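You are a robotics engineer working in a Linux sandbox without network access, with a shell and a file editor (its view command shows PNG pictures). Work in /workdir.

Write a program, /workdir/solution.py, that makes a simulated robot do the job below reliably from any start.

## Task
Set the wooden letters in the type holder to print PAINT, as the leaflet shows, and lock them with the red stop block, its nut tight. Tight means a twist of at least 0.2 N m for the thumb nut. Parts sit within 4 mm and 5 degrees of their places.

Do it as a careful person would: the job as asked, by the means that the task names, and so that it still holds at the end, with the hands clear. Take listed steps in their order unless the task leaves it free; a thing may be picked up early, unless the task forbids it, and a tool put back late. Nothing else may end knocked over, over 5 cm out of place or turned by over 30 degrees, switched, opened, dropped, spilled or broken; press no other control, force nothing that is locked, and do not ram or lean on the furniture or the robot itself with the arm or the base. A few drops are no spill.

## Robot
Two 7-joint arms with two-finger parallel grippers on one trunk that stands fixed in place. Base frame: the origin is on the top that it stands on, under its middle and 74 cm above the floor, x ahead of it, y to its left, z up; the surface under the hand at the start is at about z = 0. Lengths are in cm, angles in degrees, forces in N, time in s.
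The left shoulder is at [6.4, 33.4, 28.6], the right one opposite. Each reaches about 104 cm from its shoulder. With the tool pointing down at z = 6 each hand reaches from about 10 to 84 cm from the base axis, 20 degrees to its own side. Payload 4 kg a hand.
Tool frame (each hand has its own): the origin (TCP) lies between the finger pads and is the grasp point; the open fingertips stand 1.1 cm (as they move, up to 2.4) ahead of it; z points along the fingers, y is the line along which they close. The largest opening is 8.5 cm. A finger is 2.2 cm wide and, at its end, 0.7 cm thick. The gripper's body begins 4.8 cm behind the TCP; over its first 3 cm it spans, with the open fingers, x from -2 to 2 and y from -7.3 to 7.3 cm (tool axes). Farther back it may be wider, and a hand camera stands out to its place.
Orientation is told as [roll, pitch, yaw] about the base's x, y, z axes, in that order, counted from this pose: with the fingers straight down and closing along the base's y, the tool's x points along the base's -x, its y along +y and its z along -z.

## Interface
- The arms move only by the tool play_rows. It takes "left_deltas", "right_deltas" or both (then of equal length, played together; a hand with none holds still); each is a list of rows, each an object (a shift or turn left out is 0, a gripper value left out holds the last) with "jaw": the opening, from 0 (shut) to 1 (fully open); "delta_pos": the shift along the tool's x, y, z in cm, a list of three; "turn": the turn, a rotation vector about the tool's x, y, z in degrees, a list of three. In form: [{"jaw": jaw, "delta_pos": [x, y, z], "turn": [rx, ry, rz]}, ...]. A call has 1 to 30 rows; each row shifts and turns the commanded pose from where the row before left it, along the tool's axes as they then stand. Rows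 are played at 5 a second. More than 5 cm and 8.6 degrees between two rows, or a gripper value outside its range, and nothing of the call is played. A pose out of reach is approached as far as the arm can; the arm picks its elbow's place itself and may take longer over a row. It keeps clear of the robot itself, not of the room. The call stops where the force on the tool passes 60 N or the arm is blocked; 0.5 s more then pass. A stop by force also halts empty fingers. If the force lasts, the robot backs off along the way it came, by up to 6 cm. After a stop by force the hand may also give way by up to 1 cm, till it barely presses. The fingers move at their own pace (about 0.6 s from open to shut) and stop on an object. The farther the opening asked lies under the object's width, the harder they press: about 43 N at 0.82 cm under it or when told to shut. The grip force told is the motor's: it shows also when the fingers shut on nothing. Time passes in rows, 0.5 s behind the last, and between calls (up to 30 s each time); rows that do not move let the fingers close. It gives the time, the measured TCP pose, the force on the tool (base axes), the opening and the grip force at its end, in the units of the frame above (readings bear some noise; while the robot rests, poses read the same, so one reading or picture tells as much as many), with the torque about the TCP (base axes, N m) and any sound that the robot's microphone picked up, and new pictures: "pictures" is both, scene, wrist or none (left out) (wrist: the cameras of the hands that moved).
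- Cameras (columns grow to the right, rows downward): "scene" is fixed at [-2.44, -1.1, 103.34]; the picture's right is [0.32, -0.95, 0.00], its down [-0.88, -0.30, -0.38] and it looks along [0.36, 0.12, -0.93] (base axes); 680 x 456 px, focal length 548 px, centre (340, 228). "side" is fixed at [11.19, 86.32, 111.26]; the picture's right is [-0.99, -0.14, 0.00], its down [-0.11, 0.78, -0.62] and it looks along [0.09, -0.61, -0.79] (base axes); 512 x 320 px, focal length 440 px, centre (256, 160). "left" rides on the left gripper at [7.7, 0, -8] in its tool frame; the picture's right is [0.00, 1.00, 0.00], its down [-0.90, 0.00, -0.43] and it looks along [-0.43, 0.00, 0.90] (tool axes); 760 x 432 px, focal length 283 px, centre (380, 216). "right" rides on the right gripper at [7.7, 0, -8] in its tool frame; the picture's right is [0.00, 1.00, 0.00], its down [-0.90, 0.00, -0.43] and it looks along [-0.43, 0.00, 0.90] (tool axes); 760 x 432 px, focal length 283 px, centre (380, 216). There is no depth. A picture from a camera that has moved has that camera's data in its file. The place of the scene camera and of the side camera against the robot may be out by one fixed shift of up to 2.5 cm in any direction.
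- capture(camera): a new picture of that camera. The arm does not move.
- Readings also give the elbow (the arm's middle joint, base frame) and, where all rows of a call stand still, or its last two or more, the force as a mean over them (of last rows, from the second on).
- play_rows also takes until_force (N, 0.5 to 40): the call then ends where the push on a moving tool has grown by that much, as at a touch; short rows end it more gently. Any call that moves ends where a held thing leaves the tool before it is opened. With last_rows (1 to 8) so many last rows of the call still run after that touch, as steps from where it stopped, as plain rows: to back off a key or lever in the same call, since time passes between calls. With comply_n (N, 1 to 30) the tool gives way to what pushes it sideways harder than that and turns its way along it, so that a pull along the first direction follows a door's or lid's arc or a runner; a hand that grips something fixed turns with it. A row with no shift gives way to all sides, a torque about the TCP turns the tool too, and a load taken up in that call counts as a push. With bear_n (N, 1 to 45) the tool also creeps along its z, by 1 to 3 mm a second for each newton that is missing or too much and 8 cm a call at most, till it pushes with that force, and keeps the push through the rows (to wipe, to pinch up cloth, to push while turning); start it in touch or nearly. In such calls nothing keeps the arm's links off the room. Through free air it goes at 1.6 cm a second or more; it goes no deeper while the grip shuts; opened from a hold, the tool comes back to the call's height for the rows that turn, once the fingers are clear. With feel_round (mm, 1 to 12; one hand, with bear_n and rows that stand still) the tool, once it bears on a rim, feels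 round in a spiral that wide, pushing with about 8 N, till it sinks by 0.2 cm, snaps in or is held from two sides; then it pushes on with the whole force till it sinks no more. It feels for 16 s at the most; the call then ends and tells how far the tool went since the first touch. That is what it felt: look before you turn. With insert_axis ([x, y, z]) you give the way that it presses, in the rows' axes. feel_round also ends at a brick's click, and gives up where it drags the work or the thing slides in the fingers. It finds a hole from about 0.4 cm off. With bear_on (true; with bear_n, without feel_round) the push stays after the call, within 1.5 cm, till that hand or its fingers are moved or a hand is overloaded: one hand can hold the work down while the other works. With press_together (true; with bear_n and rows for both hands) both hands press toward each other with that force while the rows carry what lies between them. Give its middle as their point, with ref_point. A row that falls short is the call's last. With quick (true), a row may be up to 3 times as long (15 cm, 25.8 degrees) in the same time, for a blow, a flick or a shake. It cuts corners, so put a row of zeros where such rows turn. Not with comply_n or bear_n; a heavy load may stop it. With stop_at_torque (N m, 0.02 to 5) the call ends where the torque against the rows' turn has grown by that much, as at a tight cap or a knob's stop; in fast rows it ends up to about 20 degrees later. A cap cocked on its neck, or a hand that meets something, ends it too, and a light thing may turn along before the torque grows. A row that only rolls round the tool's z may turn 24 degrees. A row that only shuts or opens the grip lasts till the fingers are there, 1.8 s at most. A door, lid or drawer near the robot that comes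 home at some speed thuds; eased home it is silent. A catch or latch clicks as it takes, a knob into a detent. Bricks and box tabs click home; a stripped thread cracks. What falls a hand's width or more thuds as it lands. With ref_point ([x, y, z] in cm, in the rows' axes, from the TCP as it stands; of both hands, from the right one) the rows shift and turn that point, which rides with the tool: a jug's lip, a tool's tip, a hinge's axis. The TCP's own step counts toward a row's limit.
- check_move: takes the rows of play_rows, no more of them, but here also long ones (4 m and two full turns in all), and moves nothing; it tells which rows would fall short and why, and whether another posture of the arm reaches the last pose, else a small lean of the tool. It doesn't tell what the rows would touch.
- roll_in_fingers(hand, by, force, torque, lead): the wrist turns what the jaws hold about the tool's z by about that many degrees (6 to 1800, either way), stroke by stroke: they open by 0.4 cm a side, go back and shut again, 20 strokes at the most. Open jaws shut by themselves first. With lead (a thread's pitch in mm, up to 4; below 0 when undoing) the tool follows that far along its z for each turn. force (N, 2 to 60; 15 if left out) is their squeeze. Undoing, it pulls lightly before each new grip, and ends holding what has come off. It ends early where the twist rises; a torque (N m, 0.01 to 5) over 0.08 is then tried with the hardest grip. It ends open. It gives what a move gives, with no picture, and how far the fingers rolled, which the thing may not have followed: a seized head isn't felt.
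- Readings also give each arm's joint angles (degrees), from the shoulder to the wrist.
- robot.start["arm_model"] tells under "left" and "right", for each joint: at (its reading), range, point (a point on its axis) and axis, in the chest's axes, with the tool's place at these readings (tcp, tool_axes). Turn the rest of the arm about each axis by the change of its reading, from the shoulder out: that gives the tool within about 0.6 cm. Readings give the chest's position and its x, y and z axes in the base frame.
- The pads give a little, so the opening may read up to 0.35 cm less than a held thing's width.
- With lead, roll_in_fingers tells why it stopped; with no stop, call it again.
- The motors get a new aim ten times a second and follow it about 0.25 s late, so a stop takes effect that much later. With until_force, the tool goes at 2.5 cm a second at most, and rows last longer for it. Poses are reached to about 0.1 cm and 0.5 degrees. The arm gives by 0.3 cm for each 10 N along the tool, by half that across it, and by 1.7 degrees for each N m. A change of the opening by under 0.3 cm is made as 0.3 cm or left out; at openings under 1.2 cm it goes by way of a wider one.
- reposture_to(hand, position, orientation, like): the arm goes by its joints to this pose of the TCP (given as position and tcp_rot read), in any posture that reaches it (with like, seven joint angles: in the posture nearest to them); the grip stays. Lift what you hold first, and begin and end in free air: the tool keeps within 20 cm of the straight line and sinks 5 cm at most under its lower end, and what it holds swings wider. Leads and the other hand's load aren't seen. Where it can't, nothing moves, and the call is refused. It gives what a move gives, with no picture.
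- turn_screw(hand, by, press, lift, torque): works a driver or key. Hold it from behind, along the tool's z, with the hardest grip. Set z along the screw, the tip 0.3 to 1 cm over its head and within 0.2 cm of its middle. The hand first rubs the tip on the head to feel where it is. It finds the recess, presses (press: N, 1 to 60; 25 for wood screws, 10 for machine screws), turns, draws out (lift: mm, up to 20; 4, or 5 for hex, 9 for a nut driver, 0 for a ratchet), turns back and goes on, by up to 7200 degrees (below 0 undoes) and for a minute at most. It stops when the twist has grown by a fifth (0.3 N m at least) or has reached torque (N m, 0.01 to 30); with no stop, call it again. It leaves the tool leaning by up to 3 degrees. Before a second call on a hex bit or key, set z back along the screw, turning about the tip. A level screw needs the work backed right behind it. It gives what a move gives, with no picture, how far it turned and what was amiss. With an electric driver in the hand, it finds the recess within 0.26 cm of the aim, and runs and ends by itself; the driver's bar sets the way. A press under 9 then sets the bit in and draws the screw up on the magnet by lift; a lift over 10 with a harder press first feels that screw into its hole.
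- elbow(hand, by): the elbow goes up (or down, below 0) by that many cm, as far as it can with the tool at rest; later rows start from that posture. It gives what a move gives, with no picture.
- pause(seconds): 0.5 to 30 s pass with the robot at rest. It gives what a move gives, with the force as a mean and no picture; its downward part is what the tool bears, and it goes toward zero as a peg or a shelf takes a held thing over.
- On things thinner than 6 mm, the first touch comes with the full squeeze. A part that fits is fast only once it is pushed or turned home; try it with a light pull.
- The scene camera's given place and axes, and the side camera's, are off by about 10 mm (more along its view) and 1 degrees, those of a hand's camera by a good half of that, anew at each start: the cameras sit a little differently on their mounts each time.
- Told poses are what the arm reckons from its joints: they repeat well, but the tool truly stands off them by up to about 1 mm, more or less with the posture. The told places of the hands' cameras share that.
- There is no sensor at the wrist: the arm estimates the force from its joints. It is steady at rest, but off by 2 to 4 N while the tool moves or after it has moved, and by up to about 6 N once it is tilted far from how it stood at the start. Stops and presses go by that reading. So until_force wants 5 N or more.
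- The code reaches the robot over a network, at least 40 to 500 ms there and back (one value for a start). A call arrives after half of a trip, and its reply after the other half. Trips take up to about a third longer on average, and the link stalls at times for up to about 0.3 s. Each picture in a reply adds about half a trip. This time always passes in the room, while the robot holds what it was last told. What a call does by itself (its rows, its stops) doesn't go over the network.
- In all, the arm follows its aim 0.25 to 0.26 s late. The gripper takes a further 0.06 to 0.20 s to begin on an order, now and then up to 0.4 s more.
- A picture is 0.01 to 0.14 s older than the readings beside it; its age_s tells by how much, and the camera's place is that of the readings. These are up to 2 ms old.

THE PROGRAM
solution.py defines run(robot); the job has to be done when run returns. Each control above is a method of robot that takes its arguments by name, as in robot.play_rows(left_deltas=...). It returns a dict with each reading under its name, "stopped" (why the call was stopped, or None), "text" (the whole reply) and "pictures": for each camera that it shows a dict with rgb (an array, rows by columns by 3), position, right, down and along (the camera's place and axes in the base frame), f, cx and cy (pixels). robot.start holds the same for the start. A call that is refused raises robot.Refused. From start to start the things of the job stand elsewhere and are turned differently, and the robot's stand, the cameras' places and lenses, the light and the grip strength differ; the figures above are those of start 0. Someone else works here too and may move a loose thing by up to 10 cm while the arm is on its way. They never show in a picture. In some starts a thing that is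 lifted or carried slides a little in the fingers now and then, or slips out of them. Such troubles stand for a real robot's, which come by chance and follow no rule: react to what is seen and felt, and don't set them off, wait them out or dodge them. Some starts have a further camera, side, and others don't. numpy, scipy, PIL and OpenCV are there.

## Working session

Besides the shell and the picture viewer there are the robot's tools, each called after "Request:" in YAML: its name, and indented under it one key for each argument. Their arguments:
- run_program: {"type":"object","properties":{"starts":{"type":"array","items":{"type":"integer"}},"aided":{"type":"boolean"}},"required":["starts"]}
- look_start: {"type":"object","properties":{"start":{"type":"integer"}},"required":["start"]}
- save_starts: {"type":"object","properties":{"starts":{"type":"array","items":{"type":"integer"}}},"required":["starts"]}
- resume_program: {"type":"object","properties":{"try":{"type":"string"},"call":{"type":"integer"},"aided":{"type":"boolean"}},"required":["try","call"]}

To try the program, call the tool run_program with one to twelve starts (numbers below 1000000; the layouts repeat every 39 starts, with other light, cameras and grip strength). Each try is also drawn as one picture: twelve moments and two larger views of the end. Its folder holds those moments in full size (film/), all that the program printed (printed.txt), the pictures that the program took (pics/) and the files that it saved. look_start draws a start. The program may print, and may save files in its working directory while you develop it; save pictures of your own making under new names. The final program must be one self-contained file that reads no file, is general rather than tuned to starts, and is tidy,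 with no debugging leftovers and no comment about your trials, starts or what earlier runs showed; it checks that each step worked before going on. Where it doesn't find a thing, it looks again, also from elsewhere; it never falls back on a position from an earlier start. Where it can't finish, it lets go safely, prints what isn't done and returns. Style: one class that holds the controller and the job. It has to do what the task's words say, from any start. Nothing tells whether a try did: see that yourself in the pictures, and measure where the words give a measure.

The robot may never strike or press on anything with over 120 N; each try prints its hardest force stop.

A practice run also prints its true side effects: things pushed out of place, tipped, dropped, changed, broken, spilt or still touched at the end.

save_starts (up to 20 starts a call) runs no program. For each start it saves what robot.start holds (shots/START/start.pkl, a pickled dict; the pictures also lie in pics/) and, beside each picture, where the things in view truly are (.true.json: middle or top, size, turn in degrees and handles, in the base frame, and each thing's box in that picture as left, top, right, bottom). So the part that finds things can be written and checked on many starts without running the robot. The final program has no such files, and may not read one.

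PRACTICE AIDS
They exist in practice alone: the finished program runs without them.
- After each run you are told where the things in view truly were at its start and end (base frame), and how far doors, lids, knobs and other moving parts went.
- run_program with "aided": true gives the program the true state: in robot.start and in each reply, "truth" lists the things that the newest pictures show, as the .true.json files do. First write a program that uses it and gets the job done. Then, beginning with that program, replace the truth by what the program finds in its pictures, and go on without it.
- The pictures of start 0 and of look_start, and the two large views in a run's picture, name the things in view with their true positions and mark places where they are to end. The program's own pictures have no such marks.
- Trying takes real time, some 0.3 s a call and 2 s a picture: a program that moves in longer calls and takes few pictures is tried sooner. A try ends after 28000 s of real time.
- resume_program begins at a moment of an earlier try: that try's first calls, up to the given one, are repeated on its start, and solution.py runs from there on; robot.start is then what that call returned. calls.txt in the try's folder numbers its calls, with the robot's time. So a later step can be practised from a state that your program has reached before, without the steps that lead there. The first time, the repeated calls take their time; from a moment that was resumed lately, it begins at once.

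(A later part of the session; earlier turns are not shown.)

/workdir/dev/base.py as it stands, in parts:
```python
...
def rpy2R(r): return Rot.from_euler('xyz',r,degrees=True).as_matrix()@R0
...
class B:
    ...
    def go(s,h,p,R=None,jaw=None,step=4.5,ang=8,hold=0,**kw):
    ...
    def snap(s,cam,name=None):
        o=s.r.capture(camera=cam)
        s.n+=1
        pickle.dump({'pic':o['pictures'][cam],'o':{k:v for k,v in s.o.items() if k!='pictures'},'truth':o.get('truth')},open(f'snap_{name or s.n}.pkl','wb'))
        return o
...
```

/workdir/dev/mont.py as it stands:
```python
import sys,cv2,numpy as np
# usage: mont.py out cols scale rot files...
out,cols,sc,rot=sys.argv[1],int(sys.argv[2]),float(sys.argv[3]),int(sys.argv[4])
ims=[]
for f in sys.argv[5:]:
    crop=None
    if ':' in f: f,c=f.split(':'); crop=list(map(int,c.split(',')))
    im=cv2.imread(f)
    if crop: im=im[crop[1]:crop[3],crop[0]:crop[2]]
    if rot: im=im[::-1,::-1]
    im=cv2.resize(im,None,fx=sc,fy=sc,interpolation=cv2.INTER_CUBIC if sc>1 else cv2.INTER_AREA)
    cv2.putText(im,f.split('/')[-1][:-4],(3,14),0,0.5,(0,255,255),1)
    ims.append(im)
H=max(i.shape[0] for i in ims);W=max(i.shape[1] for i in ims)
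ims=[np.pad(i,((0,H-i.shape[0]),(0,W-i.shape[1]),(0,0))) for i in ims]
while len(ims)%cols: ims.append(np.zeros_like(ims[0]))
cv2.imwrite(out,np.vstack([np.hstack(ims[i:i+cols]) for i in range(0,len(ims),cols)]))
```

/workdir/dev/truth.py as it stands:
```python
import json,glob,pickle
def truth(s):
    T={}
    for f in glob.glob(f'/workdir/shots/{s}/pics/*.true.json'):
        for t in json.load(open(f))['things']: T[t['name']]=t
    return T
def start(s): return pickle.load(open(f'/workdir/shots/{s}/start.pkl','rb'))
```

View /workdir/tmp/a.png

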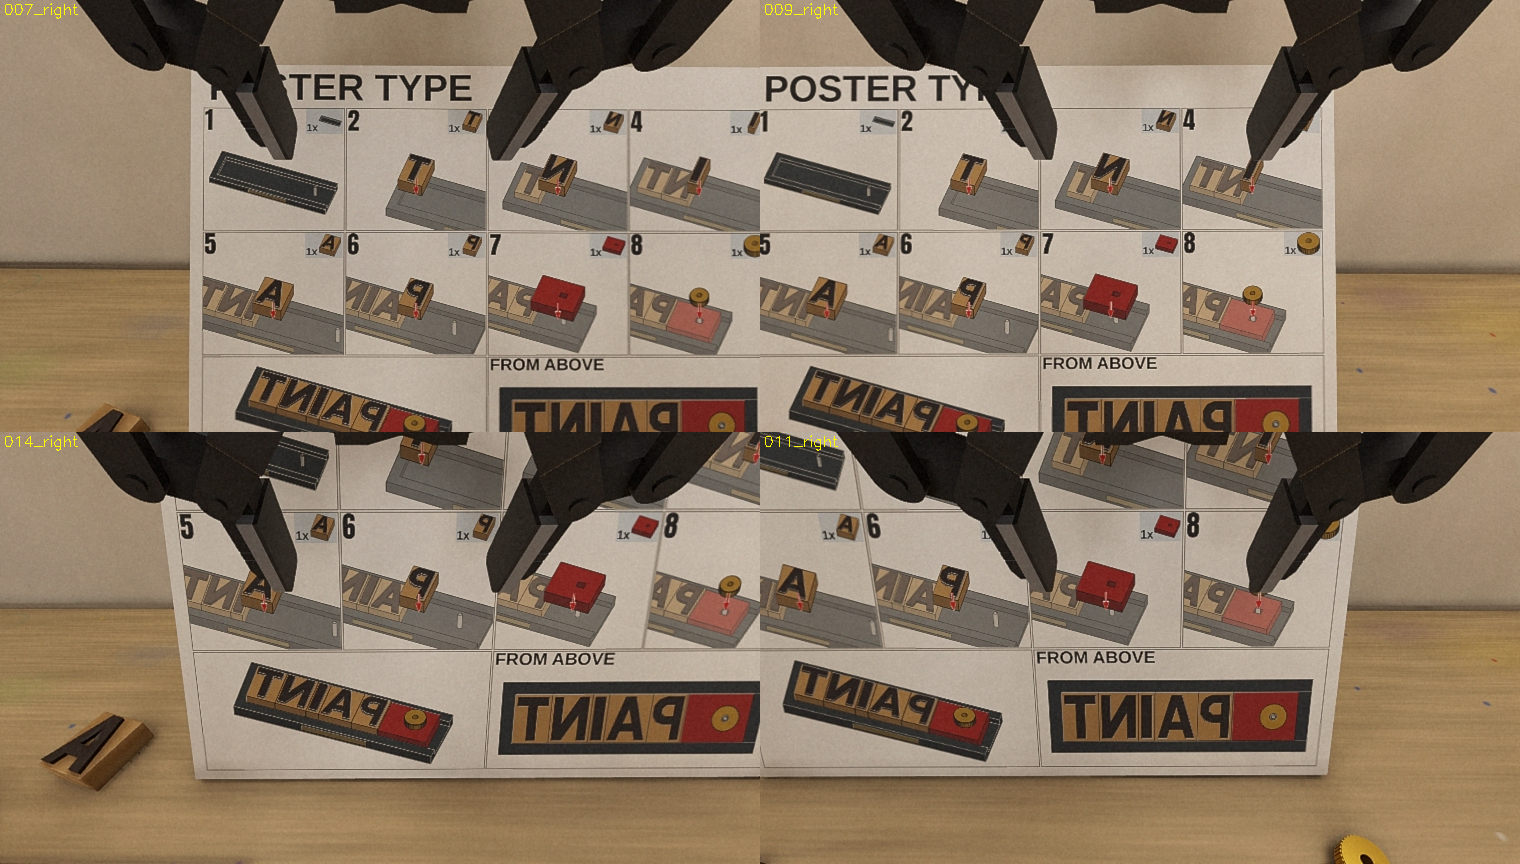

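View /workdir/tmp/b.png

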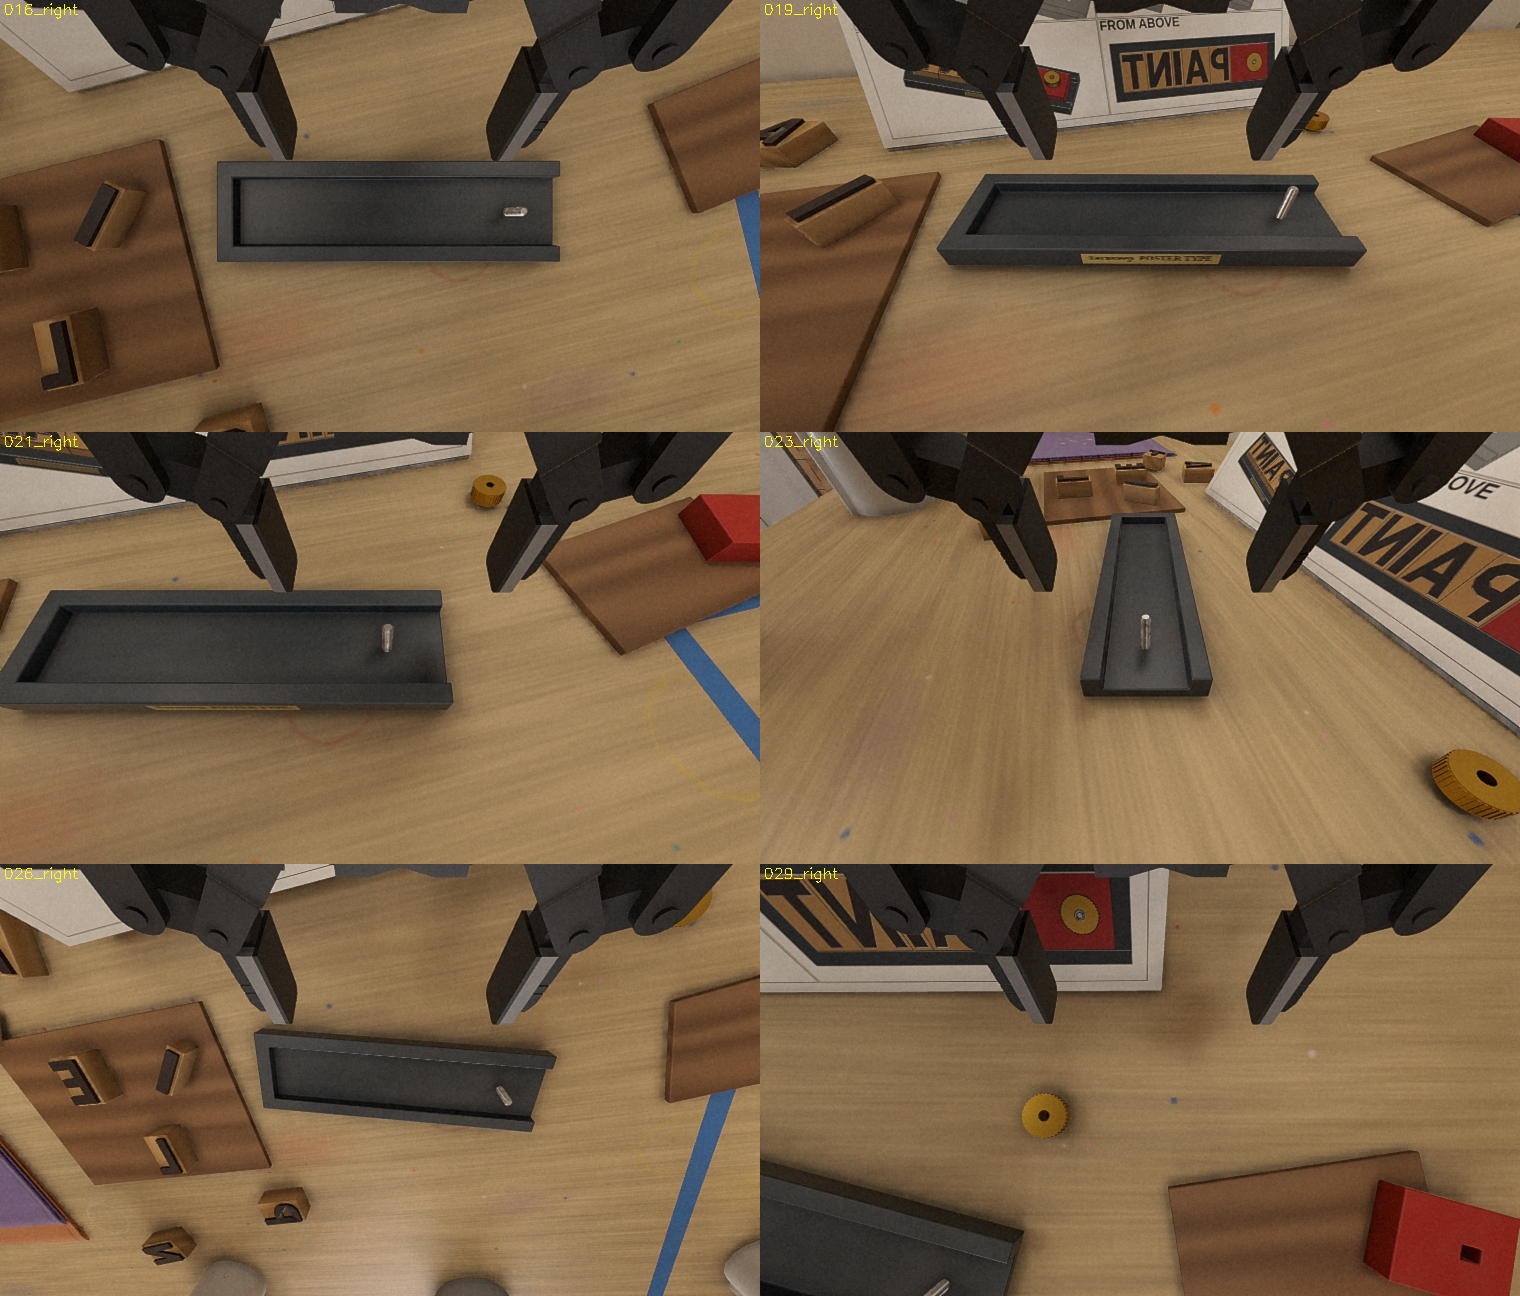

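View /workdir/tmp/c.png

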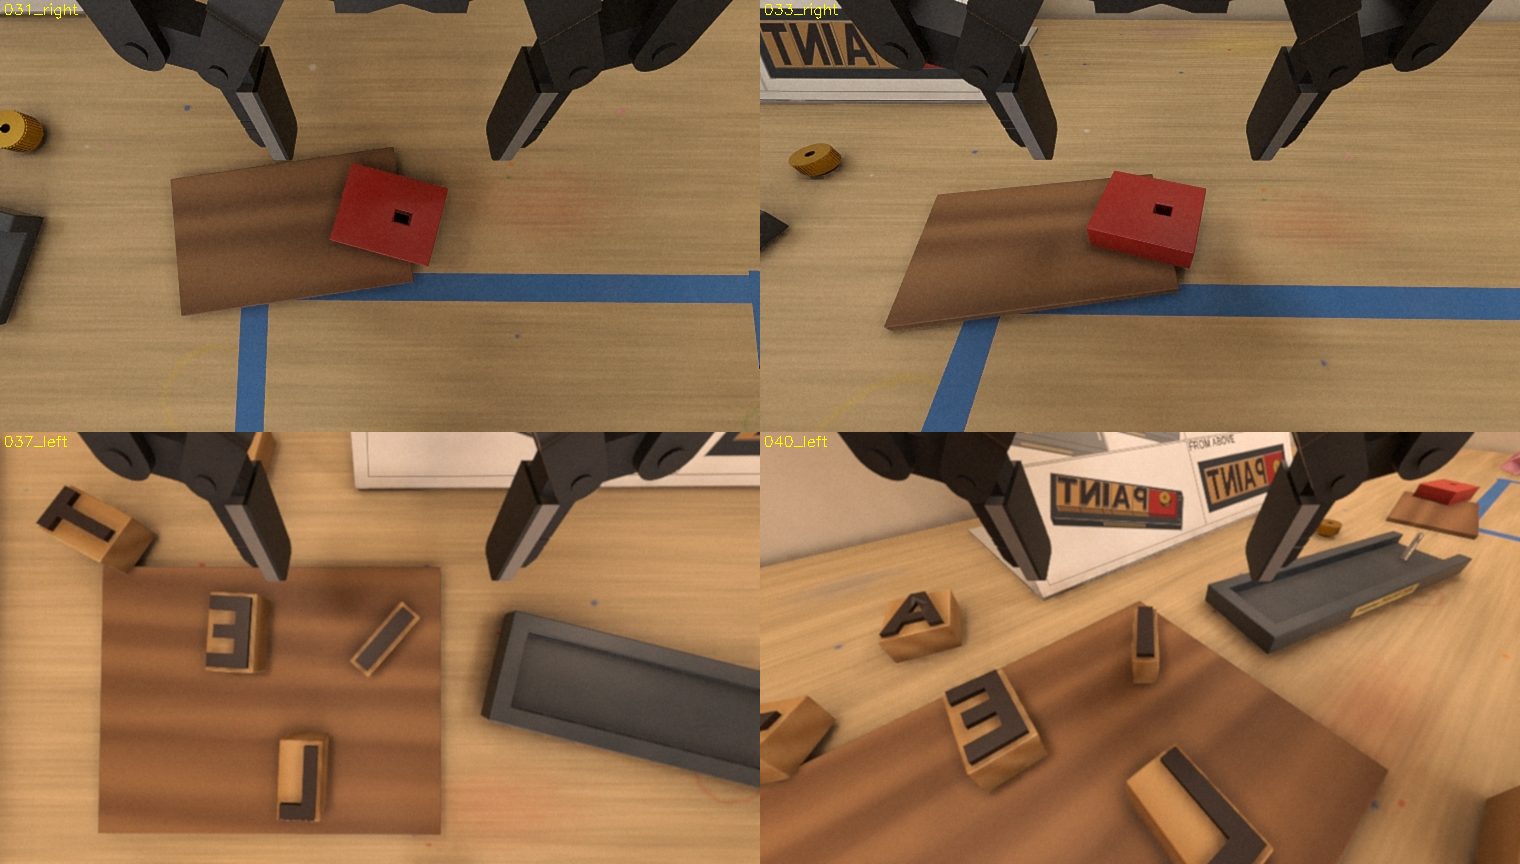

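```bash
cd /workdir; cat > dev/ba0.py <<'E'
import pickle,sys,numpy as np,cv2,glob
from scipy.optimize import least_squares
sys.path.insert(0,'dev')
from base import *
S=[pickle.load(open(f'runs/003_start0/snap_{i}.pkl','rb')) for i in range(1,14)]
for s in S:
    p=s['pic'];o=s['o']
    Rt=rpy2R(o['right_tcp_rot']);Rc=np.array([p['right'],p['down'],p['along']]).T
    print(np.round(Rt.T@(p['position']-o['right_position']),3),np.round(Rot.from_matrix(Rt.T@Rc).as_euler('zyx',degrees=True),2),p['age_s'])
sift=cv2.SIFT_create(contrastThreshold=0.015)
F=[]
for s in S:
    g=cv2.cvtColor(s['pic']['rgb'],cv2.COLOR_RGB2GRAY)
    m=np.full(g.shape,255,np.uint8); m[262:,:290]=0; m[262:,450:]=0; m[410:]=0
    k,d=sift.detectAndCompute(g,m); F.append((np.array([x.pt for x in k]),d))
def rays(s,uv,x):
    p=s['pic'];Rc=Rot.from_matrix(np.array([p['right'],p['down'],p['along']]).T).as_matrix()
    n=(uv-[p['cx']-.5+x[7],p['cy']-.5+x[8]])/(p['f']*(1+x[6]))
    n=n*(1+x[9]*(n**2).sum(1,keepdims=True))
    d=np.c_[n,np.ones(len(n))]@(Rc@Rot.from_rotvec(x[3:6]).as_matrix()).T
    return p['position']+Rc@x[:3],d/np.linalg.norm(d,axis=1,keepdims=True)
def epi(i,j,a,b,x):
    c1,d1=rays(S[i],a,x);c2,d2=rays(S[j],b,x)
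    t=c2-c1;t/=np.linalg.norm(t)
    n1=np.cross(t,d1);n2=np.cross(t,d2)
    return 283*(n1*d2).sum(1)/np.sqrt((n1**2).sum(1)+(n2**2).sum(1))
M=[]
for i in range(13):
    for j in range(i+1,13):
        if i==9 or j==9: continue
        m=cv2.BFMatcher().knnMatch(F[i][1],F[j][1],k=2)
        m=[a for a,b in m if a.distance<0.7*b.distance]
        if len(m)<5: continue
        a=F[i][0][[q.queryIdx for q in m]];b=F[j][0][[q.trainIdx for q in m]]
        ok=abs(epi(i,j,a,b,np.zeros(10)))<12
        if ok.sum()>5 and (i<9)==(j<9): M.append((i,j,a[ok][:150],b[ok][:150])); print(i,j,ok.sum(),end='; ')
for free in ([0,1,2,3,4,5],[0,1,2,3,4,5,6],[0,1,2,3,4,5,6,9],list(range(10))):
    def f(y):
        x=np.zeros(10);x[free]=y
        return np.concatenate([epi(*m,x) for m in M])
    r=least_squares(f,np.zeros(len(free)),loss='cauchy',f_scale=2)
    r=least_squares(f,r.x,loss='cauchy',f_scale=.4)
    print('\n',np.round(r.x,4),np.median(abs(r.fun)),r.cost, np.round(np.sqrt(np.diag(np.linalg.inv(r.jac.T@r.jac)))*.3,4))
E
python3 dev/ba0.py
```

```text
[ 7.802  0.013 -7.921] [ 9.008e+01 -2.563e+01  4.000e-02] 0.026
[ 7.803 -0.063 -7.929] [ 90.01 -25.6   -0.12] 0.025
[ 7.753e+00 -4.000e-03 -7.965e+00] [ 9.003e+01 -2.548e+01  4.000e-02] 0.035
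[ 7.741 -0.018 -7.944] [ 9.011e+01 -2.549e+01  5.000e-02] 0.023
[ 7.765 -0.02  -7.926] [ 9.007e+01 -2.548e+01 -4.000e-02] 0.042
[ 7.688e+00  2.000e-03 -7.940e+00] [ 8.999e+01 -2.545e+01 -5.000e-02] 0.024
[ 7.776 -0.042 -7.896] [ 9.001e+01 -2.557e+01 -1.000e-02] 0.026
[ 7.679 -0.011 -7.91 ] [ 9.011e+01 -2.546e+01  9.000e-02] 0.025
[ 7.753  0.014 -7.951] [ 90.1  -25.46   0.11] 0.021
[ 7.688 -0.028 -7.931] [ 8.995e+01 -2.552e+01 -6.000e-02] 0.033
[ 7.708  0.019 -7.932] [ 9.000e+01 -2.547e+01  5.000e-02] 0.041
[ 7.679  0.037 -7.911] [ 9.011e+01 -2.546e+01  8.000e-02] 0.015
[ 7.751 -0.043 -7.955] [ 9.008e+01 -2.546e+01 -2.000e-02] 0.042
0 1 218; 0 2 194; 0 3 143; 0 4 171; 0 6 51; 1 2 317; 1 3 162; 1 4 186; 1 6 23; 2 3 173; 2 4 161; 2 6 24; 3 4 197; 3 5 6; 3 6 44; 4 6 39; 4 8 6; 5 8 6; 
 [ 0.4183 -0.1371 -0.9899  0.0037  0.0031 -0.0056] 0.1508233811355317 83.72766930275962 [0.0389 0.0225 0.0148 0.0003 0.0003 0.0001]

 [ 0.4193 -0.144  -0.9585  0.0037  0.0031 -0.0056 -0.0012] 0.15131030543202395 83.64683832697665 [0.037  0.023  0.0263 0.0003 0.0003 0.0001 0.0009]

 [ 4.190e-01 -1.407e-01 -9.629e-01  3.700e-03  3.000e-03 -5.600e-03
 -1.200e-03 -4.000e-04] 0.14870129353860476 83.61769746969233 [0.0375 0.0233 0.0268 0.0003 0.0003 0.0001 0.0009 0.0005]

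 [ 5.636e-01 -2.145e-01 -9.647e-01  4.900e-03  4.900e-03 -5.500e-03
 -8.000e-04  9.810e-01 -3.058e-01  3.000e-04] 0.14512512087595772 82.73836967707672 [5.130e-02 3.320e-02 2.780e-02 7.000e-04 5.000e-04 1.000e-04 9.000e-04
 2.170e-01 2.001e-01 6.000e-04]
```

```bash
cd /workdir; python3 - <<'E'
import sys; sys.path.insert(0,'dev')
from truth import *
from base import *
import cv2
P=[];A=[]
for s in range(39):
    d=start(s); o=f'{s}:'
    for h in('left','right'):
        p=d['pictures'][h]; g=cv2.cvtColor(p['rgb'],cv2.COLOR_RGB2GRAY).astype(float)
        Rt=rpy2R(d[h+'_tcp_rot']);Rc=np.array([p['right'],p['down'],p['along']]).T
        P.append(Rt.T@(p['position']-d[h+'_position']));A.append(Rot.from_matrix(Rt.T@Rc).as_euler('zyx',degrees=True))
        prof=g[292:304,262:286].mean(0); dd=np.diff(prof)
        o+=f' {dd.max()/(prof.max()-prof.min()):.2f}/{np.median(g):.0f}'
    print(o,end=' | ')
print();print(np.mean(P,0),np.std(P,0),np.mean(A,0),np.std(A,0))
for s in (0,1,2,21):
  for h in ('left','right'):
    m=start(s)['arm_model'][h]; p=np.array(m['point']); print(s,h,m['at'],np.round(np.linalg.norm(np.diff(p,axis=0),axis=1),2),m['point'][0],m['axis'][0])
E
```

```text
0: 0.32/129 0.45/111 | 1: 0.46/115 0.07/161 | 2: 0.01/114 0.49/133 | 3: 0.09/156 0.46/132 | 4: 0.49/171 0.24/144 | 5: 0.38/131 0.24/137 | 6: 0.39/158 0.44/116 | 7: 0.34/99 0.46/129 | 8: 0.50/108 0.70/119 | 9: 0.39/135 0.28/154 | 10: 0.36/142 0.43/155 | 11: 0.49/120 0.39/137 | 12: 0.53/113 0.30/120 | 13: 0.56/130 0.17/143 | 14: 0.38/125 0.04/204 | 15: 0.38/128 0.07/152 | 16: 0.42/114 0.39/127 | 17: 1.00/113 0.31/150 | 18: 0.55/134 0.34/146 | 19: 0.37/130 0.83/129 | 20: 0.46/120 0.46/138 | 21: 0.45/135 0.33/126 | 22: 0.09/119 0.44/135 | 23: 0.57/163 0.25/164 | 24: 0.53/109 0.86/179 | 25: 0.48/123 0.40/131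 | 26: 0.20/123 1.00/142 | 27: 0.40/149 0.39/139 | 28: 0.46/155 0.68/156 | 29: 0.42/145 0.43/153 | 30: 0.02/152 0.49/180 | 31: 0.18/112 0.49/156 | 32: 0.57/111 0.63/141 | 33: 0.63/144 0.40/145 | 34: 0.03/97 0.04/139 | 35: 0.21/100 0.34/121 | 36: 0.43/130 0.93/123 | 37: 0.45/119 0.30/155 | 38: 0.48/140 0.46/155 | 
[ 7.68862388e+00  1.36174076e-03 -7.95536808e+00] [0.06251434 0.05289694 0.08339254] [ 9.00207659e+01 -2.54855206e+01 -6.68783656e-03] [0.05130187 0.04518058 0.05793955]
0 left [42.29, 18.6, 66.81, 101.08, -17.86, 72.07, -150.94] [12.84 21.05 21.05 20.85 10.58 16.75] [6.0, 33.0, -12.83] [0.0, 0.0, -1.0]
0 right [25.27, 28.85, -17.19, 80.56, 8.57, 71.8, 136.85] [12.84 21.05 21.05 20.86 10.59 16.75] [6.0, -33.0, -12.83] [0.0, 0.0, 1.0]
1 left [5.65, 23.05, -34.58, 85.23, 13.23, 75.84, 138.58] [12.84 21.05 21.05 20.85 10.59 16.75] [6.0, 33.0, -12.83] [0.0, 0.0, -1.0]
1 right [-24.02, 33.08, -60.17, 89.01, 29.39, 75.0, 140.16] [12.84 21.05 21.04 20.85 10.6  16.75] [6.0, -33.0, -12.83] [0.0, 0.0, 1.0]
2 left [-11.89, 23.56, -34.33, 89.79, 13.8, 70.94, 155.23] [12.84 21.05 21.05 20.86 10.59 16.75] [6.0, 33.0, -12.83] [0.0, 0.0, -1.0]
2 right [-7.01, 18.92, -43.55, 87.63, 13.28, 78.65, 142.55] [12.84 21.06 21.04 20.85 10.59 16.74] [6.0, -33.0, -12.83] [0.0, 0.0, 1.0]
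21 left [-24.59, 26.45, 18.2, 81.81, -8.39, 73.06, -136.56] [12.84 21.05 21.05 20.86 10.59 16.75] [6.0, 33.0, -12.83] [0.0, 0.0, -1.0]
21 right [-104.75, -38.31, -77.47, 112.37, -38.03, 79.99, -141.72] [12.84 21.05 21.05 20.85 10.6  16.75] [6.0, -33.0, -12.83] [0.0, 0.0, 1.0]
```

```bash
cd /workdir; python3 dev/mont.py tmp/a.png 3 0.66 1 $(for s in 4 8 14 23 24 32; do echo shots/$s/pics/000_left.png shots/$s/pics/000_right.png; done)
cat dev/base.py - > solution.py <<'E'
def run(robot):
    b=B(robot)
    T={t['name']:t for t in robot.start['truth']}
    def look(h,name,dist,yaw,pitch,tag,off=(0,0,0)):
        R=rpy2R([0,pitch,yaw]); target=np.array(T[name]['centre'])+off
        along=R@np.array([-0.4305,0,0.9026]); cam=np.array(target)-along*dist
        b.go(h,cam-R@np.array([7.7,0,-8]),R,hold=3)
        o=b.snap(h,f'{h}_{name.replace(" ","_")}_{tag}')
        for t in o['truth']: T[t['name']]=t
    b.go('left',[35,38,30],[0,0,0])
    b.go('right',[35,-25,28],[0,0,0])
    b.go('right',[30,-15,15],[0,0,30])
    for n in ['type holder','letter a block','thumb nut']:
        for k,(yaw,pitch) in enumerate([(0,15),(60,0),(120,15)]):
            look('right',n,19 if n=='type holder' else 16,yaw,pitch,k)
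    for n in ['letter p block','stop block']:
        for k,(yaw,pitch) in enumerate([(80,10),(40,0),(0,0)]):
            look('right',n,17,yaw,pitch,k,(-2,0,0))
    b.go('right',[35,-30,20],[0,0,0])
    for n in ['letter i block','letter t block','letter e block','letter l block','letter n block','type holder']:
        for k,(yaw,pitch) in enumerate([(0,5),(-50,0),(-100,15)]):
            look('left',n,19 if n=='type holder' else 17,yaw,pitch,k,(-1,0,0))
E
```

```text
(no output)
```

View /workdir/tmp/a.png

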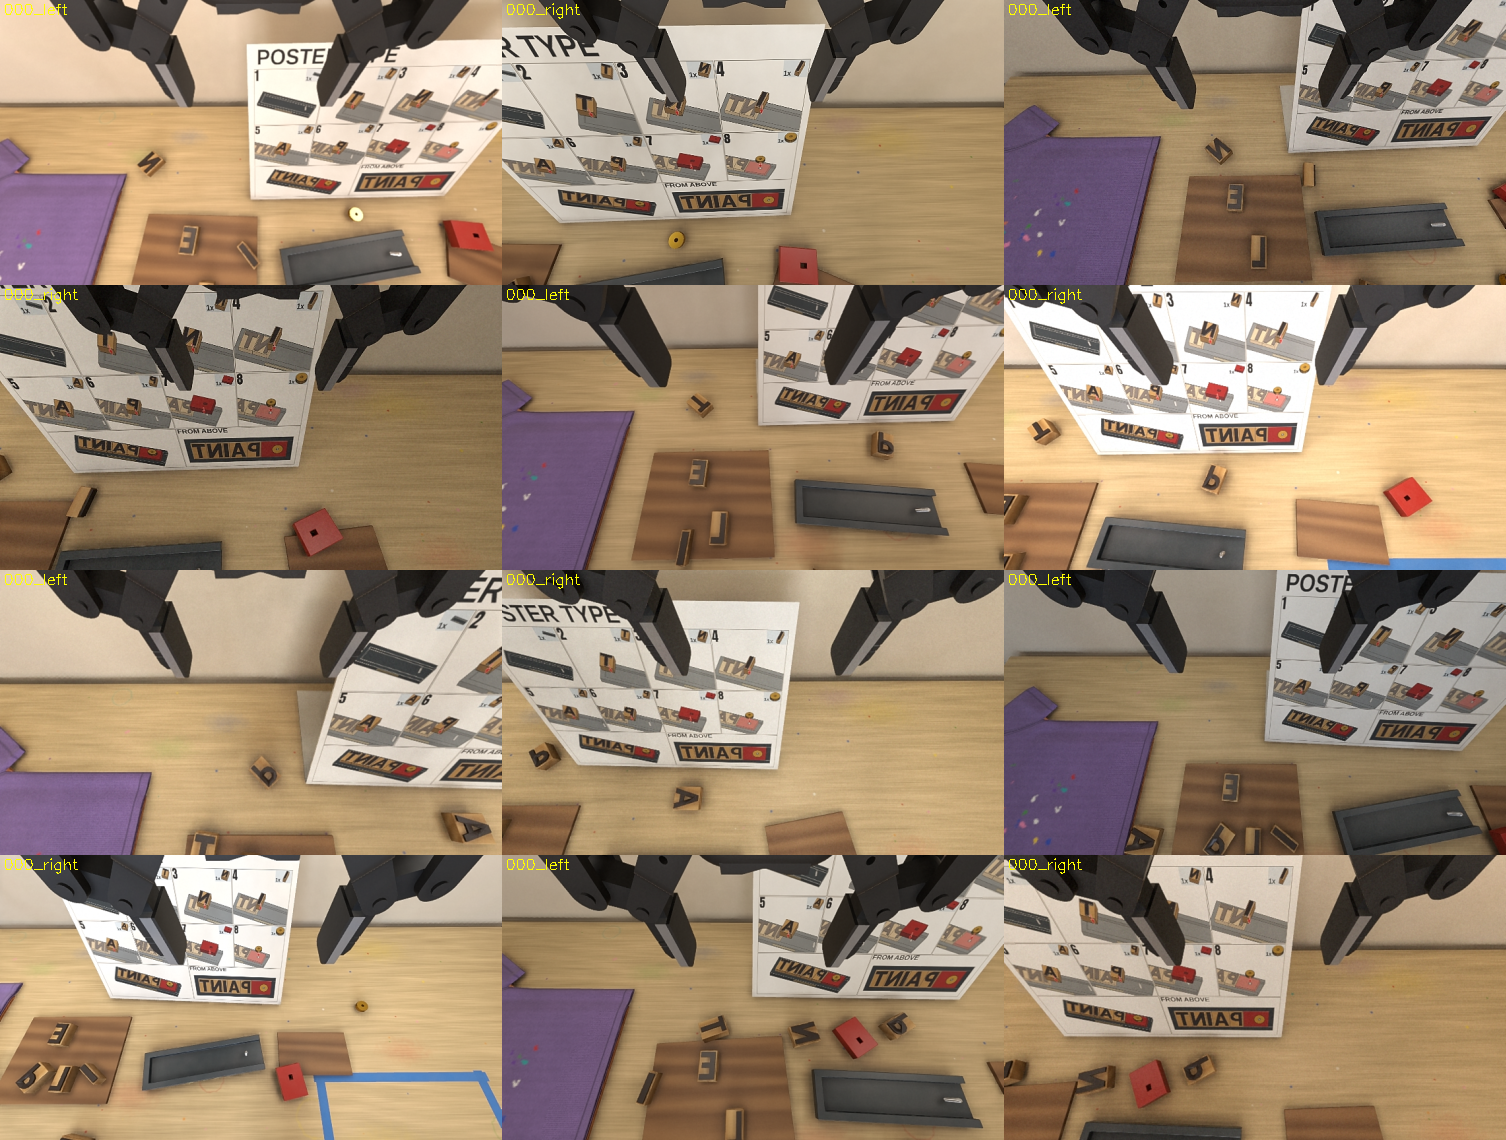

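Request:
run_program:
  starts: [32]
  aided: true

```text
start 32: the program ran to its end; ended at 104 s after 70 calls; force stops 0; side effects: none; picture: runs/004_start32/film.png
truly, at the start (base frame, cm): type holder middle [33.9, -6.2, 1.7], turned -92.0 degrees; letter t block middle [44.8, 23.2, 1.5], turned -158.0 degrees; letter n block middle [44.0, 6.7, 1.2], turned 14.0 degrees; letter i block middle [35.0, 32.6, 1.8], turned -102.0 degrees; letter a block middle [24.4, -7.6, 1.2], turned -137.0 degrees; letter p block middle [45.6, -10.9, 1.2], turned 28.0 degrees; stop block middle [43.5, -2.5, 0.9], turned -150.0 degrees; thumb nut middle [32.4, -26.9, 1.3], turned -86.0 degrees; letter e block middle [38.3, 23.4, 1.8], turned -89.0 degrees; poster type leaflet middle [61.3, -4.9, 13.3], turned -90.0 degrees; letter board middle [34.0, 21.5, 0.3], turned -86.0 degrees; letter l block middle [29.7, 18.6, 1.8], turned -88.0 degrees; stop block board middle [35.2, -33.1, 0.3], turned -88.0 degrees
truly, at the end (base frame, cm): type holder middle [32.6, -11.3, 1.7], turned -92.0 degrees; letter t block middle [44.8, 23.2, 1.5], turned -158.0 degrees; letter n block middle [44.0, 6.7, 1.2], turned 14.0 degrees; letter i block middle [35.0, 32.6, 1.8], turned -102.0 degrees; letter a block middle [24.4, -7.6, 1.2], turned -137.0 degrees; letter p block middle [45.6, -10.9, 1.2], turned 28.0 degrees; stop block middle [43.5, -2.5, 0.9], turned -150.0 degrees; thumb nut middle [32.4, -26.9, 1.3], turned -86.0 degrees; stop block board middle [35.2, -33.1, 0.3], turned -88.0 degrees; poster type leaflet middle [61.3, -4.9, 13.3], turned -90.0 degrees; letter l block middle [29.7, 18.6, 1.8], turned -88.0 degrees; letter board middle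 [34.0, 21.5, 0.3], turned -86.0 degrees; letter e block middle [38.3, 23.4, 1.8], turned -89.0 degrees
] [-0.6, 0.0, -0.5] 8.51 [-27.9, 70.8, -95.6, 132.9, 70.6, 95.7, 175.2] 59.3
left -> [44.82 23.2   8.78] [0. 5. 0.] got [44.78, 23.19, 8.75] [0.1, 5.0, -0.1] [-0.9, 1.5, -0.2] 8.51 [-29.4, 67.0, -83.5, 106.5, 64.5, 79.3, 107.4] 63.1
left -> [44.05 22.91  8.84] [  0.   0. -50.] got [44.1, 22.87, 8.85] [0.0, 0.1, -50.0] [-0.2, 0.2, -0.4] 8.51 [-30.0, 71.2, -90.7, 112.3, 72.2, 83.6, 148.5] 65.8
left -> [43.41 20.97  8.5 ] [   0.   15. -100.] got [43.35, 21.26, 8.5] [1.0, 12.7, -92.3] [-0.1, 0.3, 1.2] 8.51 [-14.0, 88.7, -106.1, 110.2, 83.0, 117.3, 175.1] 68.1
left -> [38.32 23.4   9.08] [0. 5. 0.] got [38.37, 23.37, 9.19] [0.1, 4.9, -0.1] [-0.1, 0.8, 0.7] 8.51 [-31.3, 70.7, -92.7, 118.0, 66.7, 83.8, 94.6] 71.7
left -> [37.55 23.11  9.14] [  0.   0. -50.] got [37.54, 23.13, 9.13] [0.0, 0.1, -49.9] [0.1, 0.9, 0.6] 8.51 [-30.0, 75.3, -99.2, 123.8, 72.6, 89.4, 135.1] 74.4
left -> [36.91 21.17  8.8 ] [   0.   15. -100.] got [36.95, 21.17, 8.78] [0.1, 15.0, -100.2] [0.3, 0.2, -0.7] 8.51 [-12.6, 76.1, -95.5, 120.4, 73.2, 102.5, 171.9] 77.1
left -> [29.72 18.6   9.08] [0. 5. 0.] got [29.75, 18.56, 9.16] [0.0, 5.1, 0.1] [0.3, 0.8, -1.0] 8.51 [-21.8, 63.9, -91.1, 128.9, 63.4, 73.5, 76.8] 80.9
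left -> [28.95 18.31  9.14] [  0.   0. -50.] got [28.89, 18.31, 9.07] [-0.1, 0.1, -49.9] [-0.2, 0.8, -0.5] 8.51 [-18.1, 68.7, -97.8, 133.8, 69.1, 80.7, 114.4] 83.6
left -> [28.31 16.37  8.8 ] [   0.   15. -100.] got [28.33, 16.35, 8.8] [0.1, 15.0, -99.9] [0.1, 0.0, -0.3] 8.51 [1.4, 72.4, -94.3, 126.2, 66.5, 96.5, 152.7] 86.3
left -> [44.02  6.7   8.48] [0. 5. 0.] got [44.02, 6.67, 8.51] [-0.1, 4.9, -0.2] [-0.8, 0.1, 0.7] 8.51 [-5.5, 70.5, -83.0, 94.9, 66.0, 82.0, 94.1] 90.2
left -> [43.25  6.41  8.54] [  0.   0. -50.] got [43.18, 6.4, 8.54] [0.2, 0.2, -49.9] [-0.4, 1.1, -0.8] 8.51 [-4.9, 73.3, -88.4, 100.2, 73.8, 85.9, 135.4] 92.8
left -> [42.61  4.47  8.2 ] [   0.   15. -100.] got [42.64, 4.63, 8.18] [0.2, 13.9, -97.0] [-0.9, 0.1, -0.6] 8.51 [9.9, 88.5, -103.5, 91.0, 87.3, 117.4, 175.4] 95.2
left -> [ 31.92 -11.3   10.86] [0. 5. 0.] got [31.81, -11.32, 10.79] [0.1, 4.9, -0.2] [-1.3, 0.5, -0.4] 8.51 [22.5, 71.8, -85.6, 84.3, 66.7, 86.4, 74.8] 99.0
left -> [ 31.29 -10.93  10.85] [  0.   0. -50.] got [31.28, -10.92, 10.89] [0.1, -0.3, -50.1] [-0.6, 1.0, -0.8] 8.51 [23.4, 73.5, -89.9, 89.0, 73.8, 90.1, 117.6] 101.7
left -> [ 31.27 -13.18  10.66] [   0.   15. -100.] got [31.35, -13.12, 10.64] [-0.4, 15.1, -99.9] [0.3, 0.3, -0.4] 8.51 [37.6, 75.5, -84.5, 68.6, 72.5, 105.3, 174.1] 104.3
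```

```bash
cd /workdir; cat > dev/meas.py <<'E'
import pickle,sys,numpy as np,cv2,glob
from scipy.optimize import least_squares
from scipy.ndimage import map_coordinates
sys.path.insert(0,'dev')
from base import *
def load(run,h): return {f.split('snap_')[1][:-4]:pickle.load(open(f,'rb')) for f in sorted(glob.glob(f'runs/{run}/snap_{h}*.pkl'))}
def cam(s,x):
    p=s['pic'];Rc=Rot.from_matrix(np.array([p['right'],p['down'],p['along']]).T).as_matrix()
    return p['position']+Rc@x[:3],Rc@Rot.from_rotvec(x[3:6]).as_matrix()
def rays(s,uv,x):
    c,R=cam(s,x); d=np.c_[(uv-[379.5,215.5])/283,np.ones(len(uv))]@R.T
    return c,d/np.linalg.norm(d,axis=1,keepdims=True)
def proj(s,x,P):
    c,R=cam(s,x);q=(P-c)@R
    return q[...,:2]/q[...,2:]*283+[379.5,215.5]
def calib(S):
    S=list(S.values())
    sift=cv2.SIFT_create(contrastThreshold=0.01);F=[]
    for s in S:
        g=cv2.cvtColor(s['pic']['rgb'],cv2.COLOR_RGB2GRAY)
        m=np.full(g.shape,255,np.uint8); m[262:,:300]=0; m[262:,450:]=0; m[410:]=0
        k,d=sift.detectAndCompute(g,m); F.append((np.array([x.pt for x in k]),d))
    def epi(i,j,a,b,x):
        c1,d1=rays(S[i],a,x);c2,d2=rays(S[j],b,x)
        t=c2-c1;t/=np.linalg.norm(t);n1=np.cross(t,d1);n2=np.cross(t,d2)
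        return 283*(n1*d2).sum(1)/np.sqrt((n1**2).sum(1)+(n2**2).sum(1))
    M=[]
    for i in range(len(S)):
        for j in range(i+1,len(S)):
            m=[a for a,b in cv2.BFMatcher().knnMatch(F[i][1],F[j][1],k=2) if a.distance<0.7*b.distance]
            if len(m)<5: continue
            a=F[i][0][[q.queryIdx for q in m]];b=F[j][0][[q.trainIdx for q in m]]
            ok=abs(epi(i,j,a,b,np.zeros(6)))<20
            if ok.sum()>8: M.append((i,j,a[ok][:60],b[ok][:60]))
    f=lambda x:np.concatenate([epi(*m,x) for m in M])
    r=least_squares(f,np.zeros(6),loss='cauchy',f_scale=3);r=least_squares(f,r.x,loss='cauchy',f_scale=.4)
    print(len(M),np.round(r.x,4),np.median(abs(r.fun)));return r.x
def rect(s,x,c,yaw,z,hw,hh,ppc):
    u,v=np.meshgrid((np.arange(int(2*hw*ppc))+.5)/ppc-hw,hh-(np.arange(int(2*hh*ppc))+.5)/ppc)
    a=np.radians(yaw);P=np.stack([c[0]+u*np.cos(a)-v*np.sin(a),c[1]+u*np.sin(a)+v*np.cos(a),u*0+z],-1)
    uv=proj(s,x,P).astype(np.float32)
    return cv2.remap(s['pic']['rgb'][:,:,::-1].copy(),uv[...,0],uv[...,1],cv2.INTER_CUBIC)
def grid(im,hw,hh,ppc,step=.5):
    im=im.copy()
    for u in np.arange(-20,20,step):
        for v in np.arange(-20,20,step):
            if abs(u)<hw and abs(v)<hh: cv2.circle(im,(int((u+hw)*ppc),int((hh-v)*ppc)),2 if u==0 and v==0 else 1,(0,255,0) if u%1==0 and v%1==0 else (255,200,0),-1)
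    return im
if __name__=='__main__':
    X={h:calib(load('004_start32',h)) for h in('left','right')}
    pickle.dump(X,open('tmp/cal32.pkl','wb'))
E
python3 dev/meas.py
python3 - <<'E'
import sys;sys.path.insert(0,'dev')
from meas import *
X=pickle.load(open('tmp/cal32.pkl','rb'));S={**load('004_start32','left'),**load('004_start32','right')}
ims=[]
for h,c,k in [('left','t',2),('left','n',2),('left','i',2),('right','a',0),('right','p',0),('left','e',2),('left','l',2),('right','stop',0)]:
    n=f'letter {c} block' if len(c)==1 else 'stop block'
    s=S[f'{h}_{n.replace(" ","_")}_{k}'];t=[t for t in s['truth'] if t['name']==n][0]
    z=t['centre'][2]+(1.1 if len(c)==1 else .9)
    im=rect(s,X[h],t['centre'],t['yaw'],z,3.2,3.2,60)
    ims.append(grid(np.clip(im*1.4,0,255).astype(np.uint8),3.2,3.2,60))
cv2.imwrite('tmp/a.png',np.vstack([np.hstack(ims[:4]),np.hstack(ims[4:])]))
E
```

```text
57 [ 0.3673  0.345  -0.7986  0.0087  0.0025 -0.005 ] 0.5519528983950117
33 [-0.1506  0.3589  0.029   0.0029  0.0008  0.0055] 0.9749937339176781
```

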